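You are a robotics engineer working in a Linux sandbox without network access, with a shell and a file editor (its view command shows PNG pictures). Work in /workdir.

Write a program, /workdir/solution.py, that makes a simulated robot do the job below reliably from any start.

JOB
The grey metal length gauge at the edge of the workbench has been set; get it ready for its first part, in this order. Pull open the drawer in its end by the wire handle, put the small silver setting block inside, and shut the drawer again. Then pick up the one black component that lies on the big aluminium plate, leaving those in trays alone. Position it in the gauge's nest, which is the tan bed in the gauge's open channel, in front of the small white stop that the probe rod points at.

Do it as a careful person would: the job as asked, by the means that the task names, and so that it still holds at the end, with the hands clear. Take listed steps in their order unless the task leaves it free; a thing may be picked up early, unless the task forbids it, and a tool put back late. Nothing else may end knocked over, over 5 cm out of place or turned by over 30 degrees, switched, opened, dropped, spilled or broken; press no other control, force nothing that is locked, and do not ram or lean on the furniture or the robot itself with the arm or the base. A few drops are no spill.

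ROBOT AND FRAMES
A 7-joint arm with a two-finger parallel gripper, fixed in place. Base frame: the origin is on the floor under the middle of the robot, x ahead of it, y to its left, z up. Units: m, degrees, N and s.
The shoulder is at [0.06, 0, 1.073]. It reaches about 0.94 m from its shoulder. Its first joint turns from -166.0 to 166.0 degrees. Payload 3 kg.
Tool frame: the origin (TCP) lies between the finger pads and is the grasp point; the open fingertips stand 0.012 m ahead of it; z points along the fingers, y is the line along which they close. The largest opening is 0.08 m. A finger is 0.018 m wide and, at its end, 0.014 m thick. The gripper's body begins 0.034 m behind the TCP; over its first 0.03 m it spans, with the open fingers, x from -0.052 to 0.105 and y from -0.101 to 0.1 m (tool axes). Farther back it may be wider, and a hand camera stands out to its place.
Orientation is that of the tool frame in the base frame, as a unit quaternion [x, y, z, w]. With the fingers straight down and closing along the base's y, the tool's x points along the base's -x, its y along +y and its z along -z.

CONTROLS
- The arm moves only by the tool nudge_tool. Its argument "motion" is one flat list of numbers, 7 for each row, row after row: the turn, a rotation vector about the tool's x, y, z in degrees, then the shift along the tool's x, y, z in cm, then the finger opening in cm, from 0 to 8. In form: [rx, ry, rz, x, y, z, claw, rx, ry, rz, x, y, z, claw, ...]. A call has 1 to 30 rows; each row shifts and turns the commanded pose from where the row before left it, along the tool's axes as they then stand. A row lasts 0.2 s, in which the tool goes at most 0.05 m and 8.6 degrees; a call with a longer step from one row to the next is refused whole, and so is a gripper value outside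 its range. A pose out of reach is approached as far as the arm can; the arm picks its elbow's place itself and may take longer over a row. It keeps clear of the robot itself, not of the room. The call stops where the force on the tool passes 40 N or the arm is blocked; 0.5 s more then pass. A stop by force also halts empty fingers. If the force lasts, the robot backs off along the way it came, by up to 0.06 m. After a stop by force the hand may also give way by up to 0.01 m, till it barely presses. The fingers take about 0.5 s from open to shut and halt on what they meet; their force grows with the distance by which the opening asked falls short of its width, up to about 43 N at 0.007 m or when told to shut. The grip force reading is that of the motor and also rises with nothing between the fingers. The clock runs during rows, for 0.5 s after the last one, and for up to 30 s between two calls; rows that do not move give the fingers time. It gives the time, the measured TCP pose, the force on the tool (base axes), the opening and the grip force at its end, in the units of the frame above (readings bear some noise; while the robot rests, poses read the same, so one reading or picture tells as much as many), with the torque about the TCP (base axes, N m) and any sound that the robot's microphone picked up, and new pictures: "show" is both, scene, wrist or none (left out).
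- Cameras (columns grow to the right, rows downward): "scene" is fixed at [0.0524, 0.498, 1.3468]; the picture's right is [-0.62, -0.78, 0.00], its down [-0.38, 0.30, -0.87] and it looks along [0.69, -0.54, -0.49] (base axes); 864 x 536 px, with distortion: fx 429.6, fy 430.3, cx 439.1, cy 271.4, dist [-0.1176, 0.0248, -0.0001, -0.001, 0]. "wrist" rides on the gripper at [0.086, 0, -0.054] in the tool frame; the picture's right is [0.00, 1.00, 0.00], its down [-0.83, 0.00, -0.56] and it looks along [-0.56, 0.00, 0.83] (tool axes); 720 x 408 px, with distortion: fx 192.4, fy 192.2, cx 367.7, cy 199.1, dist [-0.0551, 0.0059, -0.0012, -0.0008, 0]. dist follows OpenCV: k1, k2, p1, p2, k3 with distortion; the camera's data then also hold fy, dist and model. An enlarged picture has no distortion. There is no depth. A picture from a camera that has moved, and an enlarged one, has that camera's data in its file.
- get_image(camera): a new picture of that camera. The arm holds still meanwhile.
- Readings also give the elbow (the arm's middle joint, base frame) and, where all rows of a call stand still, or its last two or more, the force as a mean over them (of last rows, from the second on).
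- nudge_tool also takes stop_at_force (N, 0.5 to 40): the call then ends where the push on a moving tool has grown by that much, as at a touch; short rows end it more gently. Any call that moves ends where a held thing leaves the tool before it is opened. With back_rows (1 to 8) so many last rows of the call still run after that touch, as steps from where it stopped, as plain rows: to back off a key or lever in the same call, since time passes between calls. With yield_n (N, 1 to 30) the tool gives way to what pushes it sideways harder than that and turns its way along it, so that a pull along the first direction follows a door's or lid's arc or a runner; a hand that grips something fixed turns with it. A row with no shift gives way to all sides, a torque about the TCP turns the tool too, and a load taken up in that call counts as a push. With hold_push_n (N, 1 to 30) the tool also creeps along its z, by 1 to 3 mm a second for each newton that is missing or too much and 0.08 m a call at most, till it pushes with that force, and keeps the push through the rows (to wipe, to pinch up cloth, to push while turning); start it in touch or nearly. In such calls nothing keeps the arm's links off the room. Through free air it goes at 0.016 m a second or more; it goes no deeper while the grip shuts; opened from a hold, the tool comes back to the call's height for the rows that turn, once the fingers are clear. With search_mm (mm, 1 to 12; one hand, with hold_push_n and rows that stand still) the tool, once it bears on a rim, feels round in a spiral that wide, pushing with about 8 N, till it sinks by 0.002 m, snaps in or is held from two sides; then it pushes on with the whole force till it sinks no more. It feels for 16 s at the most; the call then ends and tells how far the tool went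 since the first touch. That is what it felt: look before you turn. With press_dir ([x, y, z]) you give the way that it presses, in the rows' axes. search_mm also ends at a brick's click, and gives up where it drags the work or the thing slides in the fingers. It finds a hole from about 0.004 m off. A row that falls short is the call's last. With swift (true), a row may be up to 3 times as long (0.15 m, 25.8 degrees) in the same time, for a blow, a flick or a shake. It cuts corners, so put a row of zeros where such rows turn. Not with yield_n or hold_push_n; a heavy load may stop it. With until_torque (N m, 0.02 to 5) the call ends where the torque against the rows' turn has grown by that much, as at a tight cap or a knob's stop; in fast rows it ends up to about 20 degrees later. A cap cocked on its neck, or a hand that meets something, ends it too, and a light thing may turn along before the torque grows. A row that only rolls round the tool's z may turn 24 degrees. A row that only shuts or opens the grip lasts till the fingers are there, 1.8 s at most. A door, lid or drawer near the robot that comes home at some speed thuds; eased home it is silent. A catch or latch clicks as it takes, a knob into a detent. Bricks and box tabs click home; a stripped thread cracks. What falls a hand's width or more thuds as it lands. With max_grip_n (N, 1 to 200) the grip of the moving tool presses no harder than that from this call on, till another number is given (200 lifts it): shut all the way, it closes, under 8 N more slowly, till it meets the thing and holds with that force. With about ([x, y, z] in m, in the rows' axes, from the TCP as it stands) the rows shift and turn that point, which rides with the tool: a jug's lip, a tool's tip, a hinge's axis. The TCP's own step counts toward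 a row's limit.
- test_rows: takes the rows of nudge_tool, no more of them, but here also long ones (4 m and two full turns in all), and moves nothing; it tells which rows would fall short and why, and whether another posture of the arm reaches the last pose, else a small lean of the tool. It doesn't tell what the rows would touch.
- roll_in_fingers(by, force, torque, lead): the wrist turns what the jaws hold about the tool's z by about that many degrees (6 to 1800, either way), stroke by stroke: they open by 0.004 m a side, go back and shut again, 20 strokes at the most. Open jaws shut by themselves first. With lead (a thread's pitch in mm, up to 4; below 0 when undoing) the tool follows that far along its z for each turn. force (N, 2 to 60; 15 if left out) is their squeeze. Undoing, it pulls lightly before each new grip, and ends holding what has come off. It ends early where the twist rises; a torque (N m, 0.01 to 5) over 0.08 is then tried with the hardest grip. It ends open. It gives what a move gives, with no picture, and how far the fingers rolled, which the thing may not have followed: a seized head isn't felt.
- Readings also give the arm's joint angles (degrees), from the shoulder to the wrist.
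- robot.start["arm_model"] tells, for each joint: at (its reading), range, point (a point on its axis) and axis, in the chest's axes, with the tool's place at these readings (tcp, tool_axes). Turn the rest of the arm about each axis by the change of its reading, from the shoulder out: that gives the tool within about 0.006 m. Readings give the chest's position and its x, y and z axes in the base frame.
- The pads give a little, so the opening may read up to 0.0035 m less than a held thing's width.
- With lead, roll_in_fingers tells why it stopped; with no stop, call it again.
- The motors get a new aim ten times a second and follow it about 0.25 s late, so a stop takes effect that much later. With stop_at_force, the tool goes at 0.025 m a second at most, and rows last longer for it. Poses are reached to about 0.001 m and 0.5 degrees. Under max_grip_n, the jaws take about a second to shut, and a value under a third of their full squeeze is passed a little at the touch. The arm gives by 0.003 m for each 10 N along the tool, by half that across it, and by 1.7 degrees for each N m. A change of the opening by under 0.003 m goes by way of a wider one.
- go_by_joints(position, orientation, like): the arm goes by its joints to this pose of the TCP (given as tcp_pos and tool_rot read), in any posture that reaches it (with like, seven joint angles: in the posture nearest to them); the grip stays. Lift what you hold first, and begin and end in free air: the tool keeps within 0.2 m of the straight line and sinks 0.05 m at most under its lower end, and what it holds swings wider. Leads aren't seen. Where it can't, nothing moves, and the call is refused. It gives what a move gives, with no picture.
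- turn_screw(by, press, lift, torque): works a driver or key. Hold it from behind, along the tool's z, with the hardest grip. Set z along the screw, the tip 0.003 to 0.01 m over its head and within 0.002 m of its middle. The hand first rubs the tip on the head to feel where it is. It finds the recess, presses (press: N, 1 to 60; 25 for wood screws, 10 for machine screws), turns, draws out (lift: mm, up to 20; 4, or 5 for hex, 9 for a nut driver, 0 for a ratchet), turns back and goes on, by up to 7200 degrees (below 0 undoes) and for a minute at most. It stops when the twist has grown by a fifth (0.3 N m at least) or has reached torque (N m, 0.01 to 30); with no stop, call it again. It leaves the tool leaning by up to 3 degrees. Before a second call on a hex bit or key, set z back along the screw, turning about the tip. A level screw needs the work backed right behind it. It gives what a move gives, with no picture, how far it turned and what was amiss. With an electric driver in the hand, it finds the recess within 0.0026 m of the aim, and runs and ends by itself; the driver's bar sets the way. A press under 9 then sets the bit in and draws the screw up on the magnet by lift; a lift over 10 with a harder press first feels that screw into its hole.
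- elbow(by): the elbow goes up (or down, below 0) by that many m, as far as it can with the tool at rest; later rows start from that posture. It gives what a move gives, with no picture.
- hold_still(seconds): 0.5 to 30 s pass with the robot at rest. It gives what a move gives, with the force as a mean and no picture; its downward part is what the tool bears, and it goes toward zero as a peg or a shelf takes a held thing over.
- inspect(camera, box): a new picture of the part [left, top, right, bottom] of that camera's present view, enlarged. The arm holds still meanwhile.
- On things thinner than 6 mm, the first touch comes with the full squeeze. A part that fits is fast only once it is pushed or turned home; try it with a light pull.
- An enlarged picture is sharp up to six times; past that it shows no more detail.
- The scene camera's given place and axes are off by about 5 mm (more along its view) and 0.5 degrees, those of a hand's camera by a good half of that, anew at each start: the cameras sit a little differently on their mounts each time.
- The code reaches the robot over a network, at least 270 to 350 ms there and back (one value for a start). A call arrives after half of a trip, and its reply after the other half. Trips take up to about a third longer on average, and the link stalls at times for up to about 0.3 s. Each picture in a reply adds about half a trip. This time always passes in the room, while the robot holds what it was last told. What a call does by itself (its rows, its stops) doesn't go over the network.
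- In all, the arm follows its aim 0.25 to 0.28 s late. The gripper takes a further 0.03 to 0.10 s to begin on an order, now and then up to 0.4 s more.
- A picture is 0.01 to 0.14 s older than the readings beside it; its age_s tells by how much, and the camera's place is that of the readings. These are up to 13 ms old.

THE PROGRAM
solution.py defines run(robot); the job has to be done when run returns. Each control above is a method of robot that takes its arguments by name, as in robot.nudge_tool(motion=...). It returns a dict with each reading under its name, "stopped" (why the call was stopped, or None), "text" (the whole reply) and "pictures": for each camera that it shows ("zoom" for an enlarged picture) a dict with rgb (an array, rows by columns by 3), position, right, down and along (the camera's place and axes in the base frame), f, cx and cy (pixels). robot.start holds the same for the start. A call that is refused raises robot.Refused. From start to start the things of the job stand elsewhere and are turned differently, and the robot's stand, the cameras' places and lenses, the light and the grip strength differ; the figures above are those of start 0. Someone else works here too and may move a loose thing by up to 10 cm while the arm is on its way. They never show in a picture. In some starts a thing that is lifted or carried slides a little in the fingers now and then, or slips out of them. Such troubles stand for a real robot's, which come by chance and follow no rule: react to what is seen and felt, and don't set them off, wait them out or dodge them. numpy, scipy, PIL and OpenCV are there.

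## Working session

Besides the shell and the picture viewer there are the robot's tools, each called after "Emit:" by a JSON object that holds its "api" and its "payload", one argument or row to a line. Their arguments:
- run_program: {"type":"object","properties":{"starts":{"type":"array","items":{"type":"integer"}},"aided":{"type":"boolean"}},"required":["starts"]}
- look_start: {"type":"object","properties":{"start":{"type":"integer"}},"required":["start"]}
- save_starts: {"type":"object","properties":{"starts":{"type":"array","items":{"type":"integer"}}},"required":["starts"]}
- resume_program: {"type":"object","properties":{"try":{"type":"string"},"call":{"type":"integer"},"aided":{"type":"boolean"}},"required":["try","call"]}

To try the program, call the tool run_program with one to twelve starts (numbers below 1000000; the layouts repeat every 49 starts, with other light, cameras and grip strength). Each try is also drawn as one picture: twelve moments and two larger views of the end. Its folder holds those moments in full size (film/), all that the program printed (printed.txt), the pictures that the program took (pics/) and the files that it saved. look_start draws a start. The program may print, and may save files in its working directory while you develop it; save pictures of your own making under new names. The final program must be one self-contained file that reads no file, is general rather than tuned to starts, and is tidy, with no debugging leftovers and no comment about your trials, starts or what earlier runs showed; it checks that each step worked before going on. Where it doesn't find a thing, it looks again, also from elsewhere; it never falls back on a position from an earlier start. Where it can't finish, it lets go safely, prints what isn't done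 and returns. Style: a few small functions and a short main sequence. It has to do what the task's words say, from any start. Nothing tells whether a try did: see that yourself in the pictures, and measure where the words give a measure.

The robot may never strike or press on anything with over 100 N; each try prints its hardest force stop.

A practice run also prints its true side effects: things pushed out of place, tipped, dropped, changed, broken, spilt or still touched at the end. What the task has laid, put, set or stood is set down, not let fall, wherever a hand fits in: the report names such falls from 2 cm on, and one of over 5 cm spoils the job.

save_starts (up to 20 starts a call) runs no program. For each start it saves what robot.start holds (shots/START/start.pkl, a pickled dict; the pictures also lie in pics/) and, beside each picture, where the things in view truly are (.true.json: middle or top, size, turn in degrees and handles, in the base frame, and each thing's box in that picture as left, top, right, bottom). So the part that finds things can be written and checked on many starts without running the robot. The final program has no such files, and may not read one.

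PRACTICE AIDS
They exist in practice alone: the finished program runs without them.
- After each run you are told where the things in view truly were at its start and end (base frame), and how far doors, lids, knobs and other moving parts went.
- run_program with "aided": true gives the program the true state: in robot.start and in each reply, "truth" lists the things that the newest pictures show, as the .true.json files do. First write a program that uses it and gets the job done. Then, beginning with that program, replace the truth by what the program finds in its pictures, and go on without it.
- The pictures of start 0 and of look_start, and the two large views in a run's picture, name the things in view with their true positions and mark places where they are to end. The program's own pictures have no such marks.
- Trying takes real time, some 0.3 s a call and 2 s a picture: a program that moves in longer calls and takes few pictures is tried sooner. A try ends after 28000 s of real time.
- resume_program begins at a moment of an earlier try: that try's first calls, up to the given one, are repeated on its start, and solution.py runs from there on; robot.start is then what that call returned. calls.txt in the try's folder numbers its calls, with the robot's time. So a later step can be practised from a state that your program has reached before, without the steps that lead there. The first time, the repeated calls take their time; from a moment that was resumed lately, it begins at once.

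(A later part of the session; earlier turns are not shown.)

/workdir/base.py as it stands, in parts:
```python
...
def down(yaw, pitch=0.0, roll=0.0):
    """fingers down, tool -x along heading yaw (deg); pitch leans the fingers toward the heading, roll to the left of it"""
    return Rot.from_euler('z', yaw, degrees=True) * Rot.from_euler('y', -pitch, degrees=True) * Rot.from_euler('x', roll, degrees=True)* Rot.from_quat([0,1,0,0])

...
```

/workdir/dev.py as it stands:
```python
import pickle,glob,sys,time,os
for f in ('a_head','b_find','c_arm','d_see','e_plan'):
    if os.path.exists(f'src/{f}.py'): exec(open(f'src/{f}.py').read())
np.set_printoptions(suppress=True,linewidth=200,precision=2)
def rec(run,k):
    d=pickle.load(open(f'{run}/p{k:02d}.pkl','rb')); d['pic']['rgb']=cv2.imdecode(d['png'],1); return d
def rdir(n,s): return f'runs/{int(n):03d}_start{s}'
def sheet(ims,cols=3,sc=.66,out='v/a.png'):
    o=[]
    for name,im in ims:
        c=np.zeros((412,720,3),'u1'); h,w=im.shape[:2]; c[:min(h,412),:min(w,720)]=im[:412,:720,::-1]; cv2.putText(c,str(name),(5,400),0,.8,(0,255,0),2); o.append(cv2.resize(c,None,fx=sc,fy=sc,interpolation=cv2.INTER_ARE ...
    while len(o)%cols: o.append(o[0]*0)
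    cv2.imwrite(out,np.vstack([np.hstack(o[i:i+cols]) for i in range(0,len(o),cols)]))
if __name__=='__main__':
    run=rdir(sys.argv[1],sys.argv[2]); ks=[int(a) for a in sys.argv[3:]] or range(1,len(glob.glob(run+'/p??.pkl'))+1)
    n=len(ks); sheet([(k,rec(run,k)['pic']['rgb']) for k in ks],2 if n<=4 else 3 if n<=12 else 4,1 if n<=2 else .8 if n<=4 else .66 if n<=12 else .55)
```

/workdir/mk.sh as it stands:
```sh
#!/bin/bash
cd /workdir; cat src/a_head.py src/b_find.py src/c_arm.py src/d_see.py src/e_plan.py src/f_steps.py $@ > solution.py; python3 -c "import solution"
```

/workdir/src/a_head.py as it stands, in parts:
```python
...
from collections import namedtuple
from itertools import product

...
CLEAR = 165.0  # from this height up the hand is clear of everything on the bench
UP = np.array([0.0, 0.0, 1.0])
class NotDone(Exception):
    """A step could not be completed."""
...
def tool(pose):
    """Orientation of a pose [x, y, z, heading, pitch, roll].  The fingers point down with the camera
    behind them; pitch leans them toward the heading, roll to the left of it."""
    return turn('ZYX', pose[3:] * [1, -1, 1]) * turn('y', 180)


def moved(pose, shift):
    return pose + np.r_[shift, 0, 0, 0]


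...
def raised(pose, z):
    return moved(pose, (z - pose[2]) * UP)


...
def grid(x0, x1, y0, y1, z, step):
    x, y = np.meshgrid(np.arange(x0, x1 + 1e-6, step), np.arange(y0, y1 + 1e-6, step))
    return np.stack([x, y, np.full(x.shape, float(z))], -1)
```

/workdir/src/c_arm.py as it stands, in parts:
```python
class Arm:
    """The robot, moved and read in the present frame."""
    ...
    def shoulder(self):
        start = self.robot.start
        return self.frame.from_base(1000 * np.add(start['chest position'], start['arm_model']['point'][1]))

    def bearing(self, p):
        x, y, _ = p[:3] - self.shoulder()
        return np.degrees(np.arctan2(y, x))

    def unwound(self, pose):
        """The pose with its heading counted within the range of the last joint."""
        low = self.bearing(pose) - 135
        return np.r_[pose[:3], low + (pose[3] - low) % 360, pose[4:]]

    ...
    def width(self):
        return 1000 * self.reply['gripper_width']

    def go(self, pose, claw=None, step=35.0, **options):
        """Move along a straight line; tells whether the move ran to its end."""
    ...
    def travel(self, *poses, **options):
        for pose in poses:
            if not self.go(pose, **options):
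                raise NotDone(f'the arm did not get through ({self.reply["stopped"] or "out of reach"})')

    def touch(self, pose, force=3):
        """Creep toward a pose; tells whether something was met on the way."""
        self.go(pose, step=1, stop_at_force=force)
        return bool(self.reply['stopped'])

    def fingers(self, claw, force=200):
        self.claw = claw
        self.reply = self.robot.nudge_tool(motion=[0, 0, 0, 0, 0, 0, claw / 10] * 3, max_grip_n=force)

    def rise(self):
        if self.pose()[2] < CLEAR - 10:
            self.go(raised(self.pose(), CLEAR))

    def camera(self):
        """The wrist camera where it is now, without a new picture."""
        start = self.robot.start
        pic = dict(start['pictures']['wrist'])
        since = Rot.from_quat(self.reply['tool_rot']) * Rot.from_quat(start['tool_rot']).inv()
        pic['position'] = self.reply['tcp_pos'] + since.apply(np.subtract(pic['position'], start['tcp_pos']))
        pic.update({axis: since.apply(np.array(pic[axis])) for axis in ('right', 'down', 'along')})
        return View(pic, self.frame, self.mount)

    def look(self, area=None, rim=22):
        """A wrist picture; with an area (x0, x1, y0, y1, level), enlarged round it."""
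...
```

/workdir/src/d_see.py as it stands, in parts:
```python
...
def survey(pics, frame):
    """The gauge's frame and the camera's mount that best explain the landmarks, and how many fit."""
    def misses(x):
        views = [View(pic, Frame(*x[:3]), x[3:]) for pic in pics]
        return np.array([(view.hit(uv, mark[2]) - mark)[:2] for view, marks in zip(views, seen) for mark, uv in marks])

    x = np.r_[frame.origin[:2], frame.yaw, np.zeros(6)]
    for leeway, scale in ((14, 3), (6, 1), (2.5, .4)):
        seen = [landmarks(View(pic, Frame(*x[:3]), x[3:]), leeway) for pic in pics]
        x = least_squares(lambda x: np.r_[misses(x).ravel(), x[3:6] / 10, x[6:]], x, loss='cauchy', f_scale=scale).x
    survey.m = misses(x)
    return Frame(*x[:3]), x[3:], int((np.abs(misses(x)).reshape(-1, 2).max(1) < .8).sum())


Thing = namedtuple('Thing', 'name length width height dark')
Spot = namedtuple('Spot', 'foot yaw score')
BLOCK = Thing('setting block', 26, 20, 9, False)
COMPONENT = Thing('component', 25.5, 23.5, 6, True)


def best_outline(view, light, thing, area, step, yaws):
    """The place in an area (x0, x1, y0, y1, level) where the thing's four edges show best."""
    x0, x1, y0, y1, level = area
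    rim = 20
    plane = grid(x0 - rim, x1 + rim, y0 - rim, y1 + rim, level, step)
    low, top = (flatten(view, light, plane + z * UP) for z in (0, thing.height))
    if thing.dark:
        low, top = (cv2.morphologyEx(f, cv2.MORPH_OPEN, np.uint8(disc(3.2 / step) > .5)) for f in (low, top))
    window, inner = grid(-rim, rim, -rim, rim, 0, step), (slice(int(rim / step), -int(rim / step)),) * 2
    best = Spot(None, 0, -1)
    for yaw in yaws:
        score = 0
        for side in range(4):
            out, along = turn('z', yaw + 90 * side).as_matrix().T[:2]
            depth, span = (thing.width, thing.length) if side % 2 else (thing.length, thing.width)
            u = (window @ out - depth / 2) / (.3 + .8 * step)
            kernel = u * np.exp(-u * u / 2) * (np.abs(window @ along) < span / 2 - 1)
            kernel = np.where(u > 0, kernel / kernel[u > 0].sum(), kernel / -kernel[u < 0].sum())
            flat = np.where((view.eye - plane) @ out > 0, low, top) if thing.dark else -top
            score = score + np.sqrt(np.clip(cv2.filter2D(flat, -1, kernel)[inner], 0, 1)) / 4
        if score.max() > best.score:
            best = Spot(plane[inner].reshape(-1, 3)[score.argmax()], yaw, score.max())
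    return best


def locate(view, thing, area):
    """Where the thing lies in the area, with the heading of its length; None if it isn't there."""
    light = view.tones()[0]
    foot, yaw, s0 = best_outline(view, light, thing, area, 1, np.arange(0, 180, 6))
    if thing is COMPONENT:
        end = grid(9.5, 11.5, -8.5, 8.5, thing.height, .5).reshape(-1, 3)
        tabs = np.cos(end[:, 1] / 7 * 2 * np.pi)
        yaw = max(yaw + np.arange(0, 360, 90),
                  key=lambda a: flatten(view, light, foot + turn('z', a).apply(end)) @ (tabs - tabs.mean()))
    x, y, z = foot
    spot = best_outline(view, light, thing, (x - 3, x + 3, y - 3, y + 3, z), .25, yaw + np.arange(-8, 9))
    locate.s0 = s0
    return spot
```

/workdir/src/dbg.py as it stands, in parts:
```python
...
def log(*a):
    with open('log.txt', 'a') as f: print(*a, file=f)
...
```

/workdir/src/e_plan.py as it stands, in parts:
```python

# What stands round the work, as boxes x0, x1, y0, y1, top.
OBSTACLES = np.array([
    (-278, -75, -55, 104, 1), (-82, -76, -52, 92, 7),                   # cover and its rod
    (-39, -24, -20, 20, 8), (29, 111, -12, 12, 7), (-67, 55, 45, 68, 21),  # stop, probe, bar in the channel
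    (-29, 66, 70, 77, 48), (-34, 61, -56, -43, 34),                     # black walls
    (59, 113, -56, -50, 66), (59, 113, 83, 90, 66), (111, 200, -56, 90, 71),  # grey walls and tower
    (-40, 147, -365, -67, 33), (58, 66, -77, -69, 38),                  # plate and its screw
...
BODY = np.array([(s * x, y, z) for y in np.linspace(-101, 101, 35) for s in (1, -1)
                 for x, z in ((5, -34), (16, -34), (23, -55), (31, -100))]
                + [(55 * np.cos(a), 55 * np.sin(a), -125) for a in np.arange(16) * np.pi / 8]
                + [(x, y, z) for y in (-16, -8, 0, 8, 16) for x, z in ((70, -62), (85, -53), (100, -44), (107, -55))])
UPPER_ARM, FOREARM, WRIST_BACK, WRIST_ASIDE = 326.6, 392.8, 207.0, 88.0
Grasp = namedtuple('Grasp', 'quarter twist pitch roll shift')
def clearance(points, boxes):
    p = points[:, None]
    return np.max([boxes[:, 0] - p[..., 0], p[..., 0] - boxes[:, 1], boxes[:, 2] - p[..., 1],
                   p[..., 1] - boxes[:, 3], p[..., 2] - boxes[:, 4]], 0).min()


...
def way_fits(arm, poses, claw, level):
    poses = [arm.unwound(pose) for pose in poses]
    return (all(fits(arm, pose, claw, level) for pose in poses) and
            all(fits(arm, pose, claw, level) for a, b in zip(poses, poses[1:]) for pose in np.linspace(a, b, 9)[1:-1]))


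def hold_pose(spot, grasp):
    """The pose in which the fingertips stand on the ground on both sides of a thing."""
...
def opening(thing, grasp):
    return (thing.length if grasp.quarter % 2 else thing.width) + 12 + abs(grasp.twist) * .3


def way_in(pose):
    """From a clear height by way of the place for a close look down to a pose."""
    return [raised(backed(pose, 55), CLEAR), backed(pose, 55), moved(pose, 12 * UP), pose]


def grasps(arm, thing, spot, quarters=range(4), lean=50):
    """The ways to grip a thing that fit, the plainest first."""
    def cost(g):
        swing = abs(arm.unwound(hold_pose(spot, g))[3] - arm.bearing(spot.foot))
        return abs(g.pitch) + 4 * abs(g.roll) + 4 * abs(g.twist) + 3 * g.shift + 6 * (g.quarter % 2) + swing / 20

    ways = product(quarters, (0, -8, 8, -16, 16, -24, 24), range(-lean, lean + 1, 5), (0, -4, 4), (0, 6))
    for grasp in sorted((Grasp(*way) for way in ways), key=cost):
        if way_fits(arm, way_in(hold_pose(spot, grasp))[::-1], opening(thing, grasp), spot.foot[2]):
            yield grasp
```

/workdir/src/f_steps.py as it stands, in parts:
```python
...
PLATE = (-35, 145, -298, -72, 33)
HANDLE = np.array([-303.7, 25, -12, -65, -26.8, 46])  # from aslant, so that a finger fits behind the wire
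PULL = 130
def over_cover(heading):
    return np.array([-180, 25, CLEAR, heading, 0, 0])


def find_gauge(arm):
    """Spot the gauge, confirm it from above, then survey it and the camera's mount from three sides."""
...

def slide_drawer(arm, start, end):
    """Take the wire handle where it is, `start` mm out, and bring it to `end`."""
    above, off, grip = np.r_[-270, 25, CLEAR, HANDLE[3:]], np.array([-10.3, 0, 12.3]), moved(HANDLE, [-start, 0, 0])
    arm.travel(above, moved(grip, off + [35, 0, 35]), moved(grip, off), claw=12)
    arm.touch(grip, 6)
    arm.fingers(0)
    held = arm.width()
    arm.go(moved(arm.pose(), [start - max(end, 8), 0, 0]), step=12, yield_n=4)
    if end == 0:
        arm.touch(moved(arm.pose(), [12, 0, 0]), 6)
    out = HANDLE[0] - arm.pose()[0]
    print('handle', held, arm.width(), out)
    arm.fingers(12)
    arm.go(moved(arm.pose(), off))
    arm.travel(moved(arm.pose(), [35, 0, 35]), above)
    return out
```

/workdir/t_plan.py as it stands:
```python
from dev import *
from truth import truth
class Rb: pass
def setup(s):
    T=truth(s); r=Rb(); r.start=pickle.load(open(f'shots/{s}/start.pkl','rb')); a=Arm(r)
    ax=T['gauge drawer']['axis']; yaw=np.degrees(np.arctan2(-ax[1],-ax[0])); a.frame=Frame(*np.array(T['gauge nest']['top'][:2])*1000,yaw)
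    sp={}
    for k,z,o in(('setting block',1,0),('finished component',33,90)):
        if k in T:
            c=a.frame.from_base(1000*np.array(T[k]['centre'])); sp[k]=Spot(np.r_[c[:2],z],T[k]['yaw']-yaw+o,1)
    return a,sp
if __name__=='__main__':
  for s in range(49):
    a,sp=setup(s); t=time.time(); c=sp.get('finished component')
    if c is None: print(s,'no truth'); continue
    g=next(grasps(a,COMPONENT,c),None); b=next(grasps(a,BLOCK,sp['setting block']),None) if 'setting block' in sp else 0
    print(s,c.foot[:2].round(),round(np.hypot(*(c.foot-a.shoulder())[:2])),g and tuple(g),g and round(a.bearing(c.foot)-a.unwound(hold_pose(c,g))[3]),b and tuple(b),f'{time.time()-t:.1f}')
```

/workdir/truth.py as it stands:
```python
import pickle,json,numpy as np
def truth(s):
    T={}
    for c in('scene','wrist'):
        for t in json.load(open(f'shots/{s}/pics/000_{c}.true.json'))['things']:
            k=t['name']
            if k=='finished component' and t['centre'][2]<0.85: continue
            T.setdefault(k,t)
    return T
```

```bash
cd /workdir && python3 - <<'E'
import re
p='src/d_see.py'; s=open(p).read()
s=s.replace("    survey.m = misses(x)\n","")
s=s.replace("""Thing = namedtuple('Thing', 'name length width height dark')""","""Thing = namedtuple('Thing', 'name length width height gap dark')  # gap: fingertips over its foot""")
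s=s.replace("Thing('setting block', 26, 20, 9, False)","Thing('setting block', 26, 20, 9, 4, False)").replace("Thing('component', 25.5, 23.5, 6, True)","Thing('component', 25.5, 23.5, 6, 1.2, True)")
s=s.replace("""    foot, yaw, s0 = best_outline(view, light, thing, area, 1, np.arange(0, 180, 6))
""","""    foot, yaw, score = best_outline(view, light, thing, area, 1, np.arange(0, 180, 6))
    if score < .58:
        return None
""")
s=s.replace("""    spot = best_outline(view, light, thing, (x - 3, x + 3, y - 3, y + 3, z), .25, yaw + np.arange(-8, 9))
    locate.s0 = s0
    return spot
""","""    return best_outline(view, light, thing, around(foot, 3), .25, yaw + np.arange(-8, 9))
""").replace("    x, y, z = foot\n","")
s=s.replace("def best_outline(","""def around(p, reach):
    return p[0] - reach, p[0] + reach, p[1] - reach, p[1] + reach, p[2]


def best_outline(""")
open(p,'w').write(s)
p='src/e_plan.py'; s=open(p).read()
s=s.replace("""for x, z in ((70, -62), (85, -53), (100, -44), (107, -55))])""","""
                   for x, z in ((-52, -41), (-52, -64), (73, -65), (85, -56), (97, -48), (106, -61))])""").replace("(-16, -8, 0, 8, 16) \n","(-16, -8, 0, 8, 16)\n")
s=s[:s.index('def grasps(')]+'''def grasps(arm, thing, spot, quarters=range(4), twists=(0,), lean=25):
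    """The ways to grip a thing that fit, the plainest first."""
    def cost(g):
        swing = abs(arm.unwound(hold_pose(spot, g))[3] - arm.bearing(spot.foot))
        return abs(g.pitch) + 4 * abs(g.roll) + 4 * abs(g.twist) + 3 * g.shift + 6 * (g.quarter % 2) + swing / 20

    ways = product(quarters, twists, range(-lean, lean + 1, 5), (0, -4, 4), (0, 6))
    for grasp in sorted((Grasp(*way) for way in ways), key=cost):
        if way_fits(arm, way_in(hold_pose(spot, grasp))[::-1], opening(thing, grasp), spot.foot[2]):
            yield grasp


def carry_way(arm, start, goal, level):
    """The lowest way that fits from one hold pose over the plate's corner and down to another; or None."""
    if not way_fits(arm, [goal, raised(goal, CLEAR)], 32, level):
        return None
    for z in max(start[2], goal[2] - level + PLATE[4]) + np.array([9, 20, 40, 70]):
        way = [raised(start, z), np.r_[CORNER[:2], z, goal[3:]], raised(goal, z)]
        if way_fits(arm, way, 26, -np.inf):
            return way + [moved(goal, 7 * UP)]


def plan_block(arm, spot, tray):
    """A grasp of the block, and its way low over the cover and down into the tray."""
    for grasp in grasps(arm, BLOCK, spot, lean=0):
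        start = hold_pose(spot, grasp)
        above = np.r_[tray[:2], start[2] + 14, 0, 0, 0]
        return grasp, [raised(start, above[2]), above, raised(above, tray[2] + 24)]
    raise NotDone('the setting block lies where the hand cannot take it')


def plan_component(arm, spot):
    """A grasp of the component and its way: lengthwise into the nest if one grasp does for both places,
    else onto the plate's near corner, turned so that the next grasp will."""
    direct = ((grasp, grasp._replace(roll=roll), Spot(RAILS, yaw, 1))
              for grasp in grasps(arm, COMPONENT, spot, quarters=(0, 2))
              for roll in (0, 3, -3, 5, -5, 7, -7) for yaw in (0, 180))
    staged = ((grasp, grasp._replace(roll=0), Spot(CORNER, yaw + flip, 1))
              for grasp in grasps(arm, COMPONENT, spot, twists=(0, -8, 8, -16, 16, -24, 24), lean=50)
              for yaw in (0, -20, 20, -40, 40, -60, 60, -80, 80) for flip in (0, 180))
    for grasp, release, goal in chain(direct, staged):
        way = carry_way(arm, hold_pose(spot, grasp), hold_pose(goal, release), goal.foot[2])
        if way:
            return grasp, way
    raise NotDone('the component lies where the hand cannot take it')


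'''
s=s.replace("# What stands round the work","""# Level areas x0, x1, y0, y1, z.
COVER, PLATE, CHANNEL = (-272, -88, -52, 102, 1), (-35, 145, -298, -72, 33), (-50, 40, -30, 35, 0)
RAILS = np.array([0.0, 0.0, 3.0])  # the nest, at the height of the side rails on which the fingertips land
CORNER = np.array([-5.0, -115.0, 33.0])  # the part of the plate that is easiest to reach
# What stands round the work""")
open(p,'w').write(s)
p='src/a_head.py'; s=open(p).read(); s=s.replace("from itertools import product","from itertools import chain, product"); open(p,'w').write(s)
p='src/c_arm.py'; s=open(p).read()
s=s.replace("""    def camera(self):""","""    def hop(self, pose, **options):
        \"\"\"Go to a pose by way of the clear height.\"\"\"
        self.rise()
        self.travel(raised(pose, max(pose[2], CLEAR)), **options)
        if pose[2] < CLEAR:
            self.travel(pose)

    def holds(self):
        return self.claw == 0 and self.width() > 14

    def camera(self):""")
open(p,'w').write(s)
p='src/f_steps.py'; s=open(p).read()
s=s[s.index('HANDLE ='):s.index('def slide_drawer')]+'''def slide_drawer(arm, out, goal):
    """Take the wire handle, which is `out` mm from shut, and bring it to `goal`; returns where it got."""
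    above, off, aside = np.r_[-270, 25, CLEAR, HANDLE[3:]], np.array([-10.3, 0, 12.3]), np.array([35, 0, 35])
    for _ in range(3):
        grip = moved(HANDLE, [-out, 0, 0])
        arm.hop(above, claw=12)
        arm.travel(moved(grip, off + aside), moved(grip, off))
        arm.touch(grip, 6)
        arm.fingers(0)
        if arm.width() > 3:
            arm.go(moved(arm.pose(), [out - max(goal, 8), 0, 0]), step=12, yield_n=4)
            if goal == 0:
                arm.touch(moved(arm.pose(), [12, 0, 0]), 6)
            out = HANDLE[0] - arm.pose()[0]
        arm.fingers(12)
        arm.go(moved(arm.pose(), off))
        arm.travel(moved(arm.pose(), aside), above)
        if abs(out - goal) < (8 if goal else 3.5):
            return out
    raise NotDone(f'the drawer stands {out:.0f} mm out')


def search(arm, thing, lookouts):
    """Look over one area after another till the thing is seen."""
    for area, pose in lookouts:
        arm.hop(np.array(pose, float), claw=80)
        spot = locate(arm.look(area), thing, area)
        if spot:
            return spot
    raise NotDone(f'the {thing.name} was not found')


def take(arm, thing, spot, plan):
    """Look closely at the thing and grip it; returns the way to carry it, or None if it isn't held."""
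    grasp, _ = plan(spot)
    arm.hop(way_in(hold_pose(spot, grasp))[1], claw=opening(thing, grasp))
    area = around(spot.foot, 12)
    spot = locate(arm.look(area), thing, area)
    if not spot:
        return None
    grasp, way = plan(spot)
    _, near, above, pose = way_in(hold_pose(spot, grasp))
    if np.abs(arm.unwound(near) - arm.pose()).max() > 12:
        arm.hop(near, claw=opening(thing, grasp))
    arm.travel(above, claw=opening(thing, grasp))
    arm.touch(moved(pose, -5 * UP))
    if arm.pose()[2] - pose[2] > 4.5:
        return None
    arm.go(moved(arm.pose(), thing.gap * UP))
    arm.fingers(0, force=25)
    return way if arm.holds() else None


def let_go(arm, depth=80):
    """Lower what is held till it stands, open and rise; tells whether something was set down."""
    landed = arm.holds() and arm.touch(moved(arm.pose(), -depth * UP)) and arm.holds()
    if arm.claw == 0:
        arm.fingers(max(arm.width(), 24) + 6)
    arm.rise()
    return landed


def transfer(arm, thing, spot, plan):
    """Carry a thing as planned; tells whether it was set down at the way's end."""
    way = take(arm, thing, spot, plan)
    arrived = way and all(arm.go(pose, step=20) and arm.holds() for pose in way)
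    return let_go(arm) and arrived


def stow_block(arm, out):
    tray = np.array([-210 - out, 25, -54])
    inside = (around(tray, 50), [tray[0] + 40, 25, 100, 0, 0, 0])
    lookouts = [(COVER, over_cover(heading)) for heading in (0, 60, -60)]
    for _ in range(6):
        spot = search(arm, BLOCK, lookouts + [inside])
        if spot.foot[2] == tray[2]:
            return
        if transfer(arm, BLOCK, spot, lambda spot: plan_block(arm, spot, tray)):
            lookouts.insert(0, inside)
    raise NotDone('the setting block did not stay in the fingers')


def nest_component(arm):
    plate = [(PLATE, [-20, -110, CLEAR, -50, 20, 0]), (PLATE, [10, -210, CLEAR, -30, 25, 0])]
    nest = [(CHANNEL, [-20, 0, 90, 0, 15, 0])]
    for _ in range(10):
        here = arm.pose()
        spot = search(arm, COMPONENT, (nest + plate if here[1] > -60 and here[0] > -100 else plate + nest) * 2)
        if abs(spot.foot[0]) < 9 and abs(spot.foot[1]) < 3.5 and abs((spot.yaw + 90) % 180 - 90) < 10:
            return
        transfer(arm, COMPONENT, spot, lambda spot: plan_component(arm, spot))
    raise NotDone('the component did not come to lie in the nest')


def run(robot):
    arm = Arm(robot)
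    left = ['open the drawer', 'put the block in', 'shut the drawer', 'put the component in the nest']
    try:
        find_gauge(arm)
        out = slide_drawer(arm, 0, PULL)
        left.pop(0)
        stow_block(arm, out)
        left.pop(0)
        slide_drawer(arm, out, 0)
        left.pop(0)
        nest_component(arm)
    except (NotDone, robot.Refused) as trouble:
        print(f'Not done: {"; ".join(left)}. Reason: {trouble}.')
    let_go(arm)
'''
open(p,'w').write(s)
E
cat >> src/dbg.py <<'E'
_locate = locate
def locate(view, thing, area):
    s = _locate(view, thing, area)
    log('  locate', thing.name, np.round(area), s and (s.foot.round(1), int(s.yaw), round(float(s.score), 2)))
    return s
_pc = plan_component
def plan_component(arm, spot):
    r = _pc(arm, spot); log('  plan', r[0], np.round(r[1][-1], 1), 'z', round(r[1][0][2])); return r
E
./mk.sh src/dbg.py
cat > t_plan2.py <<'E'
from t_plan import *
ss=[int(a) for a in sys.argv[1:]] or range(49)
for s in ss:
    a,sp=setup(s); t=time.time(); c=sp.get('finished component')
    if c is None: print(s,'no truth'); continue
    out=f'{s} {c.foot[:2].round()} y{round(c.yaw)%180} r{round(np.hypot(*(c.foot-a.shoulder())[:2]))} az{a.bearing(c.foot):.0f}'
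    for k in range(4):
        try: g,way=plan_component(a,c)
        except NotDone: out+=' NONE'; break
        out+=f' | {tuple(g)} h{a.unwound(way[0])[3]:.0f} z{way[0][2]:.0f}->h{a.unwound(way[-1])[3]:.0f} r{way[-1][5]:.0f}'
        if way[-1][1]>-60: break
        c=Spot(CORNER,way[-1][3]-90*g.quarter-g.twist,1)
    b=sp.get('setting block')
    try: b and plan_block(a,b,np.array([-340,25,-54]))
    except NotDone: out+=' BLOCK!'
    print(out,f'{time.time()-t:.1f}s',flush=True)
E
python3 t_plan2.py
```

```text
0 [  64. -116.] y54 r840 az-26 | (3, 0, 15, 0, 0) h-36 z56->h-90 r0 | (0, 0, 0, 0, 0) h0 z55->h0 r3 0.3s
1 [  24. -211.] y0 r889 az-28 | (2, -16, 40, -4, 0) h-16 z59->h-16 r0 | (2, 0, 10, 0, 0) h-0 z57->h0 r3 0.8s
2 [   6. -170.] y95 r853 az-27 | (1, 0, 20, 0, 0) h5 z56->h-90 r0 | (2, 0, 10, 0, 0) h-0 z57->h0 r3 0.3s
3 [  62. -215.] y5 r900 az-44 | (1, 0, -45, -4, 0) h95 z59->h90 r0 | (0, 0, 0, 0, 0) h0 z55->h0 r3 0.4s
4 [ -16. -203.] y68 r825 az-33 | (1, 0, 10, 0, 0) h-22 z55->h-90 r0 | (2, 0, 0, 0, 0) h-0 z55->h-0 r3 0.4s
5 [  93. -107.] y52 r908 az-21 NONE 1.1s
6 [  35. -209.] y166 r839 az-29 | (0, 0, 10, -4, 0) h-14 z57->h0 r3 0.1s
7 [  -8. -227.] y62 r863 az-51 | (0, 8, -45, 0, 0) h70 z57->h68 r0 | (2, 0, 0, 0, 0) h-120 z55->h0 r3 0.5s
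8 [ -10. -143.] y43 r799 az-29 | (2, 0, 5, 0, 0) h43 z56->h0 r3 0.0s
9 [   3. -112.] y105 r796 az-27 | (2, 0, 5, 0, 0) h-75 z56->h0 r3 0.0s
10 [  88. -132.] y127 r894 az-22 | (0, 8, 30, 4, 6) h-45 z59->h8 r0 | (0, 0, 5, 0, 0) h0 z56->h0 r3 0.6s
11 [ -8. -94.] y143 r732 az-19 | (0, 0, 0, 0, 0) h-37 z55->h0 r3 0.0s
12 [ 99. -88.] y44 r917 az-28 NONE 1.1s
13 [  71. -249.] y125 r841 az-36 | (0, 0, -35, 0, 0) h125 z57->h20 r0 | (0, 0, 0, 0, 0) h20 z55->h0 r3 0.4s
14 [   8. -250.] y57 r855 az-28 | (3, -24, 25, -4, 0) h-57 z119->h66 r0 | (2, 0, 0, 0, 0) h-0 z55->h0 r3 1.0s
15 [ 94. -98.] y76 r886 az-26 NONE 1.1s
16 [  27. -260.] y7 r809 az-26 | (2, 0, 5, 0, 0) h7 z56->h0 r3 0.0s
17 [   6. -240.] y68 r861 az-55 | (0, 0, -40, 0, 0) h68 z57->h40 r0 | (0, 0, 0, 0, 0) h40 z55->h0 r3 0.3s
18 [  88. -276.] y110 r811 az-37 | (2, 0, 10, -4, 0) h-70 z118->h0 r3 0.0s
19 [ -13. -134.] y124 r807 az-24 | (0, 0, 5, 0, 0) h-56 z56->h0 r3 0.0s
20 [  96. -203.] y125 r886 az-27 | (2, 0, -35, 0, 0) h125 z57->h140 r0 | (0, 0, 0, 0, 0) h-40 z55->h0 r3 0.3s
21 [  -9. -122.] y155 r873 az-33 | (0, 0, 25, 0, 0) h-25 z57->h-20 r0 | (0, 0, 25, 0, 0) h-20 z57->h-20 r0 | (0, 0, 25, 0, 0) h-20 z57->h-20 r0 | (0, 0, 25, 0, 0) h-20 z57->h-20 r0 1.5s
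22 [  90. -249.] y64 r902 az-30 | (3, -8, -40, 4, 0) h146 z59->h82 r0 | (2, 0, 0, 0, 0) h-0 z55->h0 r3 0.6s
23 [  75. -211.] y107 r833 az-22 | (0, 0, 10, 4, 0) h-73 z57->h0 r3 0.1s
24 [  71. -185.] y59 r805 az-33 | (0, 0, 0, 4, 0) h-121 z56->h0 r3 0.0s
25 [ 111. -139.] y76 r863 az-44 | (1, 0, 25, 0, 0) h-14 z57->h-90 r0 | (2, 0, 0, 0, 0) h0 z55->h0 r3 0.3s
26 [  52. -255.] y124 r763 az-43 | (1, 0, 0, 0, 0) h-146 z54->h90 r0 | (0, 0, 0, 0, 0) h0 z55->h0 r3 0.3s
27 [  49. -126.] y178 r856 az-23 | (0, 0, 20, 0, 0) h-2 z56->h0 r0 | (0, 0, 5, 0, 0) h0 z56->h0 r3 0.4s
28 [  85. -200.] y32 r839 az-21 | (2, 0, 10, -4, 6) h32 z57->h0 r3 0.1s
29 [  -7. -194.] y91 r885 az-38 | (3, 0, 35, -4, 0) h1 z59->h-90 r0 | (0, 0, 15, 0, 0) h0 z56->h-20 r0 | (0, 0, 15, 0, 0) h-20 z56->h-20 r0 | (0, 0, 15, 0, 0) h-20 z56->h-20 r0 1.9s
30 [ 136. -117.] y1 r841 az-19 | (0, 0, 10, 0, 6) h1 z57->h0 r3 0.1s
31 [   1. -205.] y14 r841 az-33 | (3, 0, 20, 0, 0) h-76 z56->h-90 r0 | (0, 0, 0, 0, 0) h0 z55->h0 r3 0.3s
32 [ 129. -234.] y30 r866 az-26 | (3, 0, 25, 0, 0) h-60 z57->h-90 r0 | (0, 0, 0, 0, 0) h0 z55->h0 r3 0.3s
33 [  80. -229.] y64 r857 az-39 | (1, 0, 20, 0, 0) h-26 z56->h90 r0 | (0, 0, 0, 0, 0) h0 z55->h0 r3 0.3s
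34 [  42. -196.] y163 r810 az-30 | (2, 0, 5, 0, 0) h-17 z56->h0 r3 0.0s
35 [  -5. -179.] y80 r722 az-27 | (2, 0, 0, 0, 0) h-100 z55->h0 r3 0.0s
36 [  -4. -175.] y179 r848 az-27 | (2, 0, 15, 0, 0) h-1 z56->h0 r0 | (2, 0, 10, 0, 0) h-0 z57->h0 r3 0.4s
37 [ 118. -158.] y177 r872 az-20 | (0, 0, 25, 0, 0) h-3 z57->h0 r0 | (0, 0, 0, 0, 0) h0 z55->h0 r3 0.3s
38 [  26. -245.] y121 r849 az-31 | (0, 0, 20, 0, 0) h-59 z56->h0 r0 | (0, 0, 0, 0, 0) h0 z55->h0 r3 0.5s
39 [ 103. -183.] y168 r887 az-25 | (2, 0, 30, 0, 0) h-12 z57->h0 r0 | (2, 0, 0, 0, 0) h0 z55->h0 r3 0.3s
40 [  99. -281.] y148 r846 az-34 | (0, 0, 15, 0, 0) h-32 z56->h0 r0 | (0, 0, 0, 0, 0) h0 z55->h0 r3 0.4s
41 [ -14. -177.] y143 r891 az-33 | (2, 0, 30, 0, 0) h-37 z57->h0 r0 | (2, 0, 25, 0, 0) h0 z57->h0 r0 | (2, 0, 25, 0, 0) h0 z57->h0 r0 | (2, 0, 25, 0, 0) h0 z57->h0 r0 1.3s
42 [  36. -114.] y97 r864 az-25 | (3, 0, 25, 0, 0) h7 z57->h-90 r0 | (0, 0, 10, 0, 0) h0 z57->h0 r3 0.3s
43 [  35. -146.] y99 r834 az-40 | (2, 0, 10, 4, 0) h-81 z57->h-0 r3 0.1s
44 [  95. -172.] y18 r631 az-68 | (0, 0, 0, 0, 0) h18 z55->h0 r3 0.0s
45 [  46. -181.] y128 r831 az-28 | (0, 0, 10, 0, 0) h-52 z57->h0 r3 0.0s
46 [  -6. -102.] y83 r808 az-30 | (2, 0, 10, 0, 0) h-97 z57->h0 r3 0.0s
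47 [  42. -107.] y98 r861 az-22 | (1, 0, 25, 0, 0) h8 z57->h-90 r0 | (2, 0, 10, 0, 0) h0 z57->h0 r3 0.3s
48 [ 118. -132.] y97 r876 az-20 | (1, 0, 30, 0, 0) h7 z57->h-90 r0 | (2, 0, 0, 0, 0) h0 z55->h0 r3 0.3s
```

```bash
cd /workdir && cat > t_hard.py <<'E'
from t_plan import *
def margins(arm,pose,claw,level):
    R, shoulder = tool(pose), arm.shoulder()
    lj = np.radians(np.arange(-207, 118, 3))
    wrists = pose[:3] - R.apply(np.c_[-WRIST_ASIDE * np.cos(lj), WRIST_ASIDE * np.sin(lj), np.full(len(lj), WRIST_BACK)])
    spans = np.linalg.norm(wrists - shoulder, axis=1); k=spans.argmin()
    fingers = [(x, s * (claw / 2 + y), z) for s in (1, -1) for x in (-9, 0, 9) for y, z in ((0, 12), (7, 12), (14, 12), (15, -6), (21, -15), (26, -24))]
    if spans[k]>725: return 719.4-spans[k],-99,0
    body = np.r_[pose[:3] + R.apply(BODY), wrists[k] + grid(-30, 30, -30, 30, -55, 30).reshape(-1, 3)]
    return 719.4-spans[k],min(clearance(body, OBSTACLES),clearance(pose[:3] + R.apply(fingers), OBSTACLES[OBSTACLES[:, 4] > level + 1])),np.degrees(lj[k])
if __name__=='__main__':
  for s in (5,12,15):
    a,sp=setup(s); c=sp['finished component']; az=a.bearing(c.foot); out=[]
    for h,p,r,sh in product(range(-180,180,5),[*range(-56,-20,2),*range(20,50,2)],(-6,-4,0,4,6),(0,6)):
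        if np.cos(np.radians(h-az))*p<10: continue
        g=Grasp(0,h-c.yaw,p,r,sh); pose=moved(hold_pose(c,g),1.0*UP)
        m=margins(a,pose,40,33); out.append((min(m[0],m[1]),h,(h-c.yaw+45)%90-45,p,r,sh,*m))
    out=np.array(out); out=out[np.argsort(-out[:,0])]
    print(s,c.foot,'yaw',round(c.yaw)%180,'az',round(az))
    for sel in (out[:,3]>0, out[:,3]<0, (out[:,3]<0)&(out[:,5]==0)&(out[:,4]==0)): print(out[sel][:4])
E
python3 t_hard.py
```

```text
5 [  92.63 -106.77   33.  ] yaw 52 az -21
[[  2.67 -50.   -12.    38.     6.     6.     4.67   2.67  36.  ]
 [  2.54 -25.    13.    34.     6.     6.     2.79   2.54   0.  ]
 [  2.54 -30.     8.    34.     6.     6.     3.18   2.54   6.  ]
 [  2.24 -35.     3.    34.     6.     6.     2.92   2.24  15.  ]]
[[   7.76 -165.    -37.    -46.      6.      6.      9.4     7.76  117.  ]
 [   7.53 -180.     38.    -46.     -6.      6.      8.55    7.53 -207.  ]
 [   7.23 -165.    -37.    -46.      4.      6.      7.23    7.78  117.  ]
 [   6.89 -170.    -42.    -46.      4.      6.      9.58    6.89  117.  ]]
[[   3.89 -170.    -42.    -48.      0.      0.      3.89    4.51  117.  ]
 [   3.36 -180.     38.    -44.      0.      0.      7.09    3.36 -207.  ]
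 [   2.83 -180.     38.    -46.      0.      0.      9.43    2.83 -207.  ]
 [   2.83 -175.     43.    -46.      0.      0.      4.54    2.83 -207.  ]]
12 [ 98.99 -87.68  33.  ] yaw 44 az -28
[[ -1.2  -40.     6.    40.     4.     6.     4.36  -1.2   15.  ]
 [ -1.37 -40.     6.    38.     4.     6.     1.1   -1.37  12.  ]
 [ -1.4  -40.     6.    38.     6.     6.     1.81  -1.4   12.  ]
 [ -1.41 -35.    11.    44.     6.     6.    10.71  -1.41   3.  ]]
[[  -1.2   140.      6.    -40.     -4.      6.      4.36   -1.2  -165.  ]
 [  -1.22  145.     11.    -44.     -6.      0.      4.81   -1.22 -177.  ]
 [  -1.31  150.     16.    -40.     -4.      0.     -1.31   -1.31 -183.  ]
 [  -1.34  145.     11.    -44.     -6.      6.     10.71   -1.34 -177.  ]]
[[  -2.05  160.     26.    -50.      0.      0.      9.47   -2.05 -198.  ]
 [  -2.09  155.     21.    -40.      0.      0.     -1.64   -2.09 -186.  ]
 [  -2.24  165.     31.    -46.      0.      0.      4.6    -2.24 -204.  ]
 [  -2.27  160.     26.    -52.      0.      0.     10.81   -2.27 -198.  ]]
15 [ 94. -98.  33.] yaw 76 az -26
[[  3.6  -65.    39.    32.     6.     0.     6.16   3.6   45.  ]
 [  2.86 -65.    39.    30.     6.     0.     2.86   4.28  45.  ]
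 [  2.77 -65.    39.    34.     6.     0.     9.26   2.77  48.  ]
 [  2.77 -70.    34.    34.     6.     0.     5.18   2.77  51.  ]]
[[   6.52 -165.     29.    -46.     -4.      6.      9.46    6.52  117.  ]
 [   6.4  -160.     34.    -44.      0.      6.      7.18    6.4   114.  ]
 [   6.21 -165.     29.    -44.     -4.      6.      6.86    6.21  117.  ]
 [   6.1  -155.     39.    -46.      4.      6.     10.      6.1   111.  ]]
[[   5.49 -160.     34.    -46.      0.      0.      5.81    5.49  114.  ]
 [   4.51 -160.     34.    -48.      0.      0.      7.89    4.51  111.  ]
 [   3.51 -160.     34.    -44.      0.      0.      3.51    5.11  114.  ]
 [   2.93 -165.     29.    -48.      0.      0.     15.34    2.93  117.  ]]
```

```bash
cd /workdir && python3 - <<'E'
p='src/e_plan.py'; s=open(p).read()
s=s.replace("""    direct = ((grasp, grasp._replace(roll=roll), Spot(RAILS, yaw, 1))
              for grasp in grasps(arm, COMPONENT, spot, quarters=(0, 2))
              for roll in (0, 3, -3, 5, -5, 7, -7) for yaw in (0, 180))""","""    direct = ((grasp, grasp._replace(pitch=grasp.pitch - ease, roll=roll), Spot(RAILS, yaw, 1))
              for grasp in grasps(arm, COMPONENT, spot, quarters=(0, 2), lean=20)
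              for ease in (0, 5, -5, 10, -10) for roll in (0, 3, -3, 5, -5) for yaw in (0, 180))""")
s=s.replace("[-5.0, -115.0, 33.0]","[-12.0, -100.0, 33.0]").replace("twists=(0,), lean=25","twists=(0,), lean=0").replace("grasps(arm, BLOCK, spot, lean=0)","grasps(arm, BLOCK, spot)")
open(p,'w').write(s)
E
./mk.sh src/dbg.py; python3 t_plan2.py 21 29 41 1 36 14 18 7 27
```

```text
21 [  -9. -122.] y155 r873 az-33 | (0, 0, 25, 0, 0) h-25 z57->h0 r0 | (0, 0, 20, 0, 0) h0 z56->h-20 r0 | (0, 0, 20, 0, 0) h-20 z56->h-20 r0 | (0, 0, 20, 0, 0) h-20 z56->h-20 r0 1.7s
29 [  -7. -194.] y91 r885 az-38 | (3, 0, 35, -4, 0) h1 z59->h-90 r0 | (0, 0, 10, 0, 0) h0 z57->h0 r3 0.3s
41 [ -14. -177.] y143 r891 az-33 | (2, 0, 30, 0, 0) h-37 z57->h-0 r0 | (2, 0, 20, 0, 0) h0 z56->h0 r0 | (2, 0, 20, 0, 0) h0 z56->h0 r0 | (2, 0, 20, 0, 0) h0 z56->h0 r0 1.6s
1 [  24. -211.] y0 r889 az-28 | (2, -16, 40, -4, 0) h-16 z59->h-36 r0 | (2, 0, 5, 0, 0) h-20 z56->h0 r3 0.7s
36 [  -4. -175.] y179 r848 az-27 | (2, 0, 15, 0, 0) h-1 z57->h0 r3 0.0s
14 [   8. -250.] y57 r855 az-28 | (3, -24, 25, -4, 0) h-57 z58->h-114 r0 | (0, 0, 0, 0, 0) h0 z55->h0 r3 0.9s
18 [  88. -276.] y110 r811 az-37 | (2, 0, 10, -4, 0) h-70 z57->h0 r3 0.0s
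7 [  -8. -227.] y62 r863 az-51 | (0, 8, -45, 0, 0) h70 z57->h48 r0 | (0, 0, 0, 0, 0) h40 z55->h0 r3 0.5s
27 [  49. -126.] y178 r856 az-23 | (0, 0, 20, 0, 0) h-2 z57->h0 r3 0.0s
```

Emit:
{"api": "run_program", "payload": {
  "starts": [0,33],
  "aided": true
}}

```text
start 0: the program ran to its end; ended at 185 s after 96 calls; force stops 0; side effects: none; picture: runs/019_start0/film.png
truly, at the start (base frame, m): gauge drawer middle [0.554, -0.231, 0.79], slid to 0.0 (shut 0.0, open 0.15); setting block middle [0.495, -0.251, 0.837], turned -6.0 degrees; finished component middle [0.814, -0.371, 0.868], turned -36.0 degrees; gauge nest top [0.75, -0.255, 0.832], turned 0.0 degrees
truly, at the end (base frame, m): gauge drawer middle [0.554, -0.231, 0.79], slid to -0.0 (shut 0.0, open 0.15); finished component middle [0.749, -0.255, 0.835], turned -89.0 degrees; gauge nest top [0.75, -0.255, 0.832], turned 0.0 degrees; steel rod middle [0.671, -0.236, 0.836], turned 0.0 degrees; gauge probe middle [0.831, -0.255, 0.836], slid to -0.0 (shut 0.0, open 0.036); thin air tube middle [0.752, -0.146, 0.821]; long nylon shim middle [0.933, -0.258, 0.902], turned 0.0 degrees; finished component middle [0.651, -0.389, 0.824], turned 0.0 degrees; finished component middle [0.684, -0.388, 0.807], turned -1.0 degrees; finished component middle [0.618, -0.346, 0.807], turned 1.0 degrees; finished component middle [0.585, -0.346, 0.824], turned 0.0 degrees; finished component middle [0.618, -0.389, 0.824], turned -1.0 degrees; finished component middle [0.684, -0.432, 0.824], turned 1.0 degrees; finished component middle [0.585, -0.389, 0.824], turned 1.0 degrees; blister tray middle [0.618, -0.452, 0.839], turned 0.0 degrees; finished component middle [0.552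, -0.388, 0.824], turned -1.0 degrees
truly, parts that move: gauge drawer slides from 0 (shut) to 150 (open) mm: 0 at the start, 0 to 127.7 on the way, -0 at the end; reset button slides from 0 (shut) to 4 (open) mm: -0 at the start, -0 to -0 on the way, -0 at the end; gauge button slides from 0 (shut) to 4 (open) mm: -0 at the start, -0 to -0 on the way, -0 at the end; nip button slides from 0 (shut) to 4 (open) mm: -0 at the start, -0 to -0 on the way, -0 at the end; bench power switch turns from 0 (shut) to 90 (open) degrees: 90 at the start, 90 to 90 on the way, 90 at the end; gauge probe slides from 0 (shut) to 36 (open) mm: -0 at the start, -0 to -0 on the way, -0 at the end; second far bristle tips slides from 0 (shut) to 28 (open) mm: -0 at the start, -0 to -0 on the way, -0 at the end

start 33: the program ran to its end; ended at 125 s after 65 calls; force stops 1, the hardest at 43 N; side effects: none; picture: runs/019_start33/film.png
truly, at the start (base frame, m): gauge drawer middle [0.454, -0.281, 0.79], slid to 0.0 (shut 0.0, open 0.15); setting block middle [0.501, -0.271, 0.837], turned 120.0 degrees; gauge drawer tray top [0.44, -0.281, 0.778], turned 0.0 degrees; finished component middle [0.73, -0.534, 0.868], turned 154.0 degrees; gauge nest top [0.65, -0.305, 0.832], turned 0.0 degrees; steel rod middle [0.571, -0.286, 0.836], turned 0.0 degrees; finished component middle [0.485, -0.396, 0.824], turned 0.0 degrees; thin air tube middle [0.652, -0.196, 0.821]; finished component middle [0.485, -0.396, 0.807], turned 0.0 degrees; finished component middle [0.518, -0.396, 0.807], turned 1.0 degrees; finished component middle [0.485, -0.439, 0.824], turned 1.0 degrees; finished component middle [0.452, -0.438, 0.824], turned -1.0 degrees; finished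 component middle [0.518, -0.439, 0.824], turned -1.0 degrees; finished component middle [0.551, -0.439, 0.824], turned 0.0 degrees; gauge probe middle [0.731, -0.305, 0.836], slid to -0.0 (shut 0.0, open 0.036); nylon shim middle [0.809, -0.268, 0.902], turned 0.0 degrees
truly, at the end (base frame, m): gauge drawer middle [0.332, -0.281, 0.79], slid to 0.1213 (shut 0.0, open 0.15); setting block middle [0.314, -0.281, 0.783], turned -180.0 degrees; gauge drawer tray top [0.319, -0.281, 0.778], turned 0.0 degrees; finished component middle [0.73, -0.534, 0.868], turned 154.0 degrees; gauge nest top [0.65, -0.305, 0.832], turned 0.0 degrees; finished component middle [0.485, -0.396, 0.824], turned 0.0 degrees; finished component middle [0.452, -0.438, 0.824], turned -1.0 degrees; finished component middle [0.485, -0.396, 0.807], turned 0.0 degrees; steel rod middle [0.571, -0.286, 0.836], turned 0.0 degrees; finished component middle [0.485, -0.439, 0.824], turned 1.0 degrees; finished component middle [0.518, -0.396, 0.807], turned 1.0 degrees; finished component middle [0.518, -0.439, 0.824], turned -1.0 degrees; finished component middle [0.452, -0.481, 0.824], turned 1.0 degrees; finished component middle [0.485, -0.482, 0.824], turned -2.0 degrees; finished component middle [0.551, -0.439, 0.824], turned 0.0 degrees; finished component middle [0.453, -0.524, 0.841], turned -1.0 degrees
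truly, parts that move: gauge drawer slides from 0 (shut) to 150 (open) mm: 0 at the start, 0 to 129.2 on the way, 121.3 at the end; gauge probe slides from 0 (shut) to 36 (open) mm: -0 at the start, -0 to -0 on the way, -0 at the end; reset button slides from 0 (shut) to 4 (open) mm: -0 at the start, -0 to -0 on the way, -0 at the end; gauge button slides from 0 (shut) to 4 (open) mm: -0 at the start, -0 to -0 on the way, -0 at the end; nip button slides from 0 (shut) to 4 (open) mm: -0 at the start, -0 to -0 on the way, -0 at the end; bench power switch turns from 0 (shut) to 90 (open) degrees: 90 at the start, 90 to 90 on the way, 90 at the end
Not done: shut the drawer; put the component in the nest. Reason: the drawer stands 129 mm out.
```

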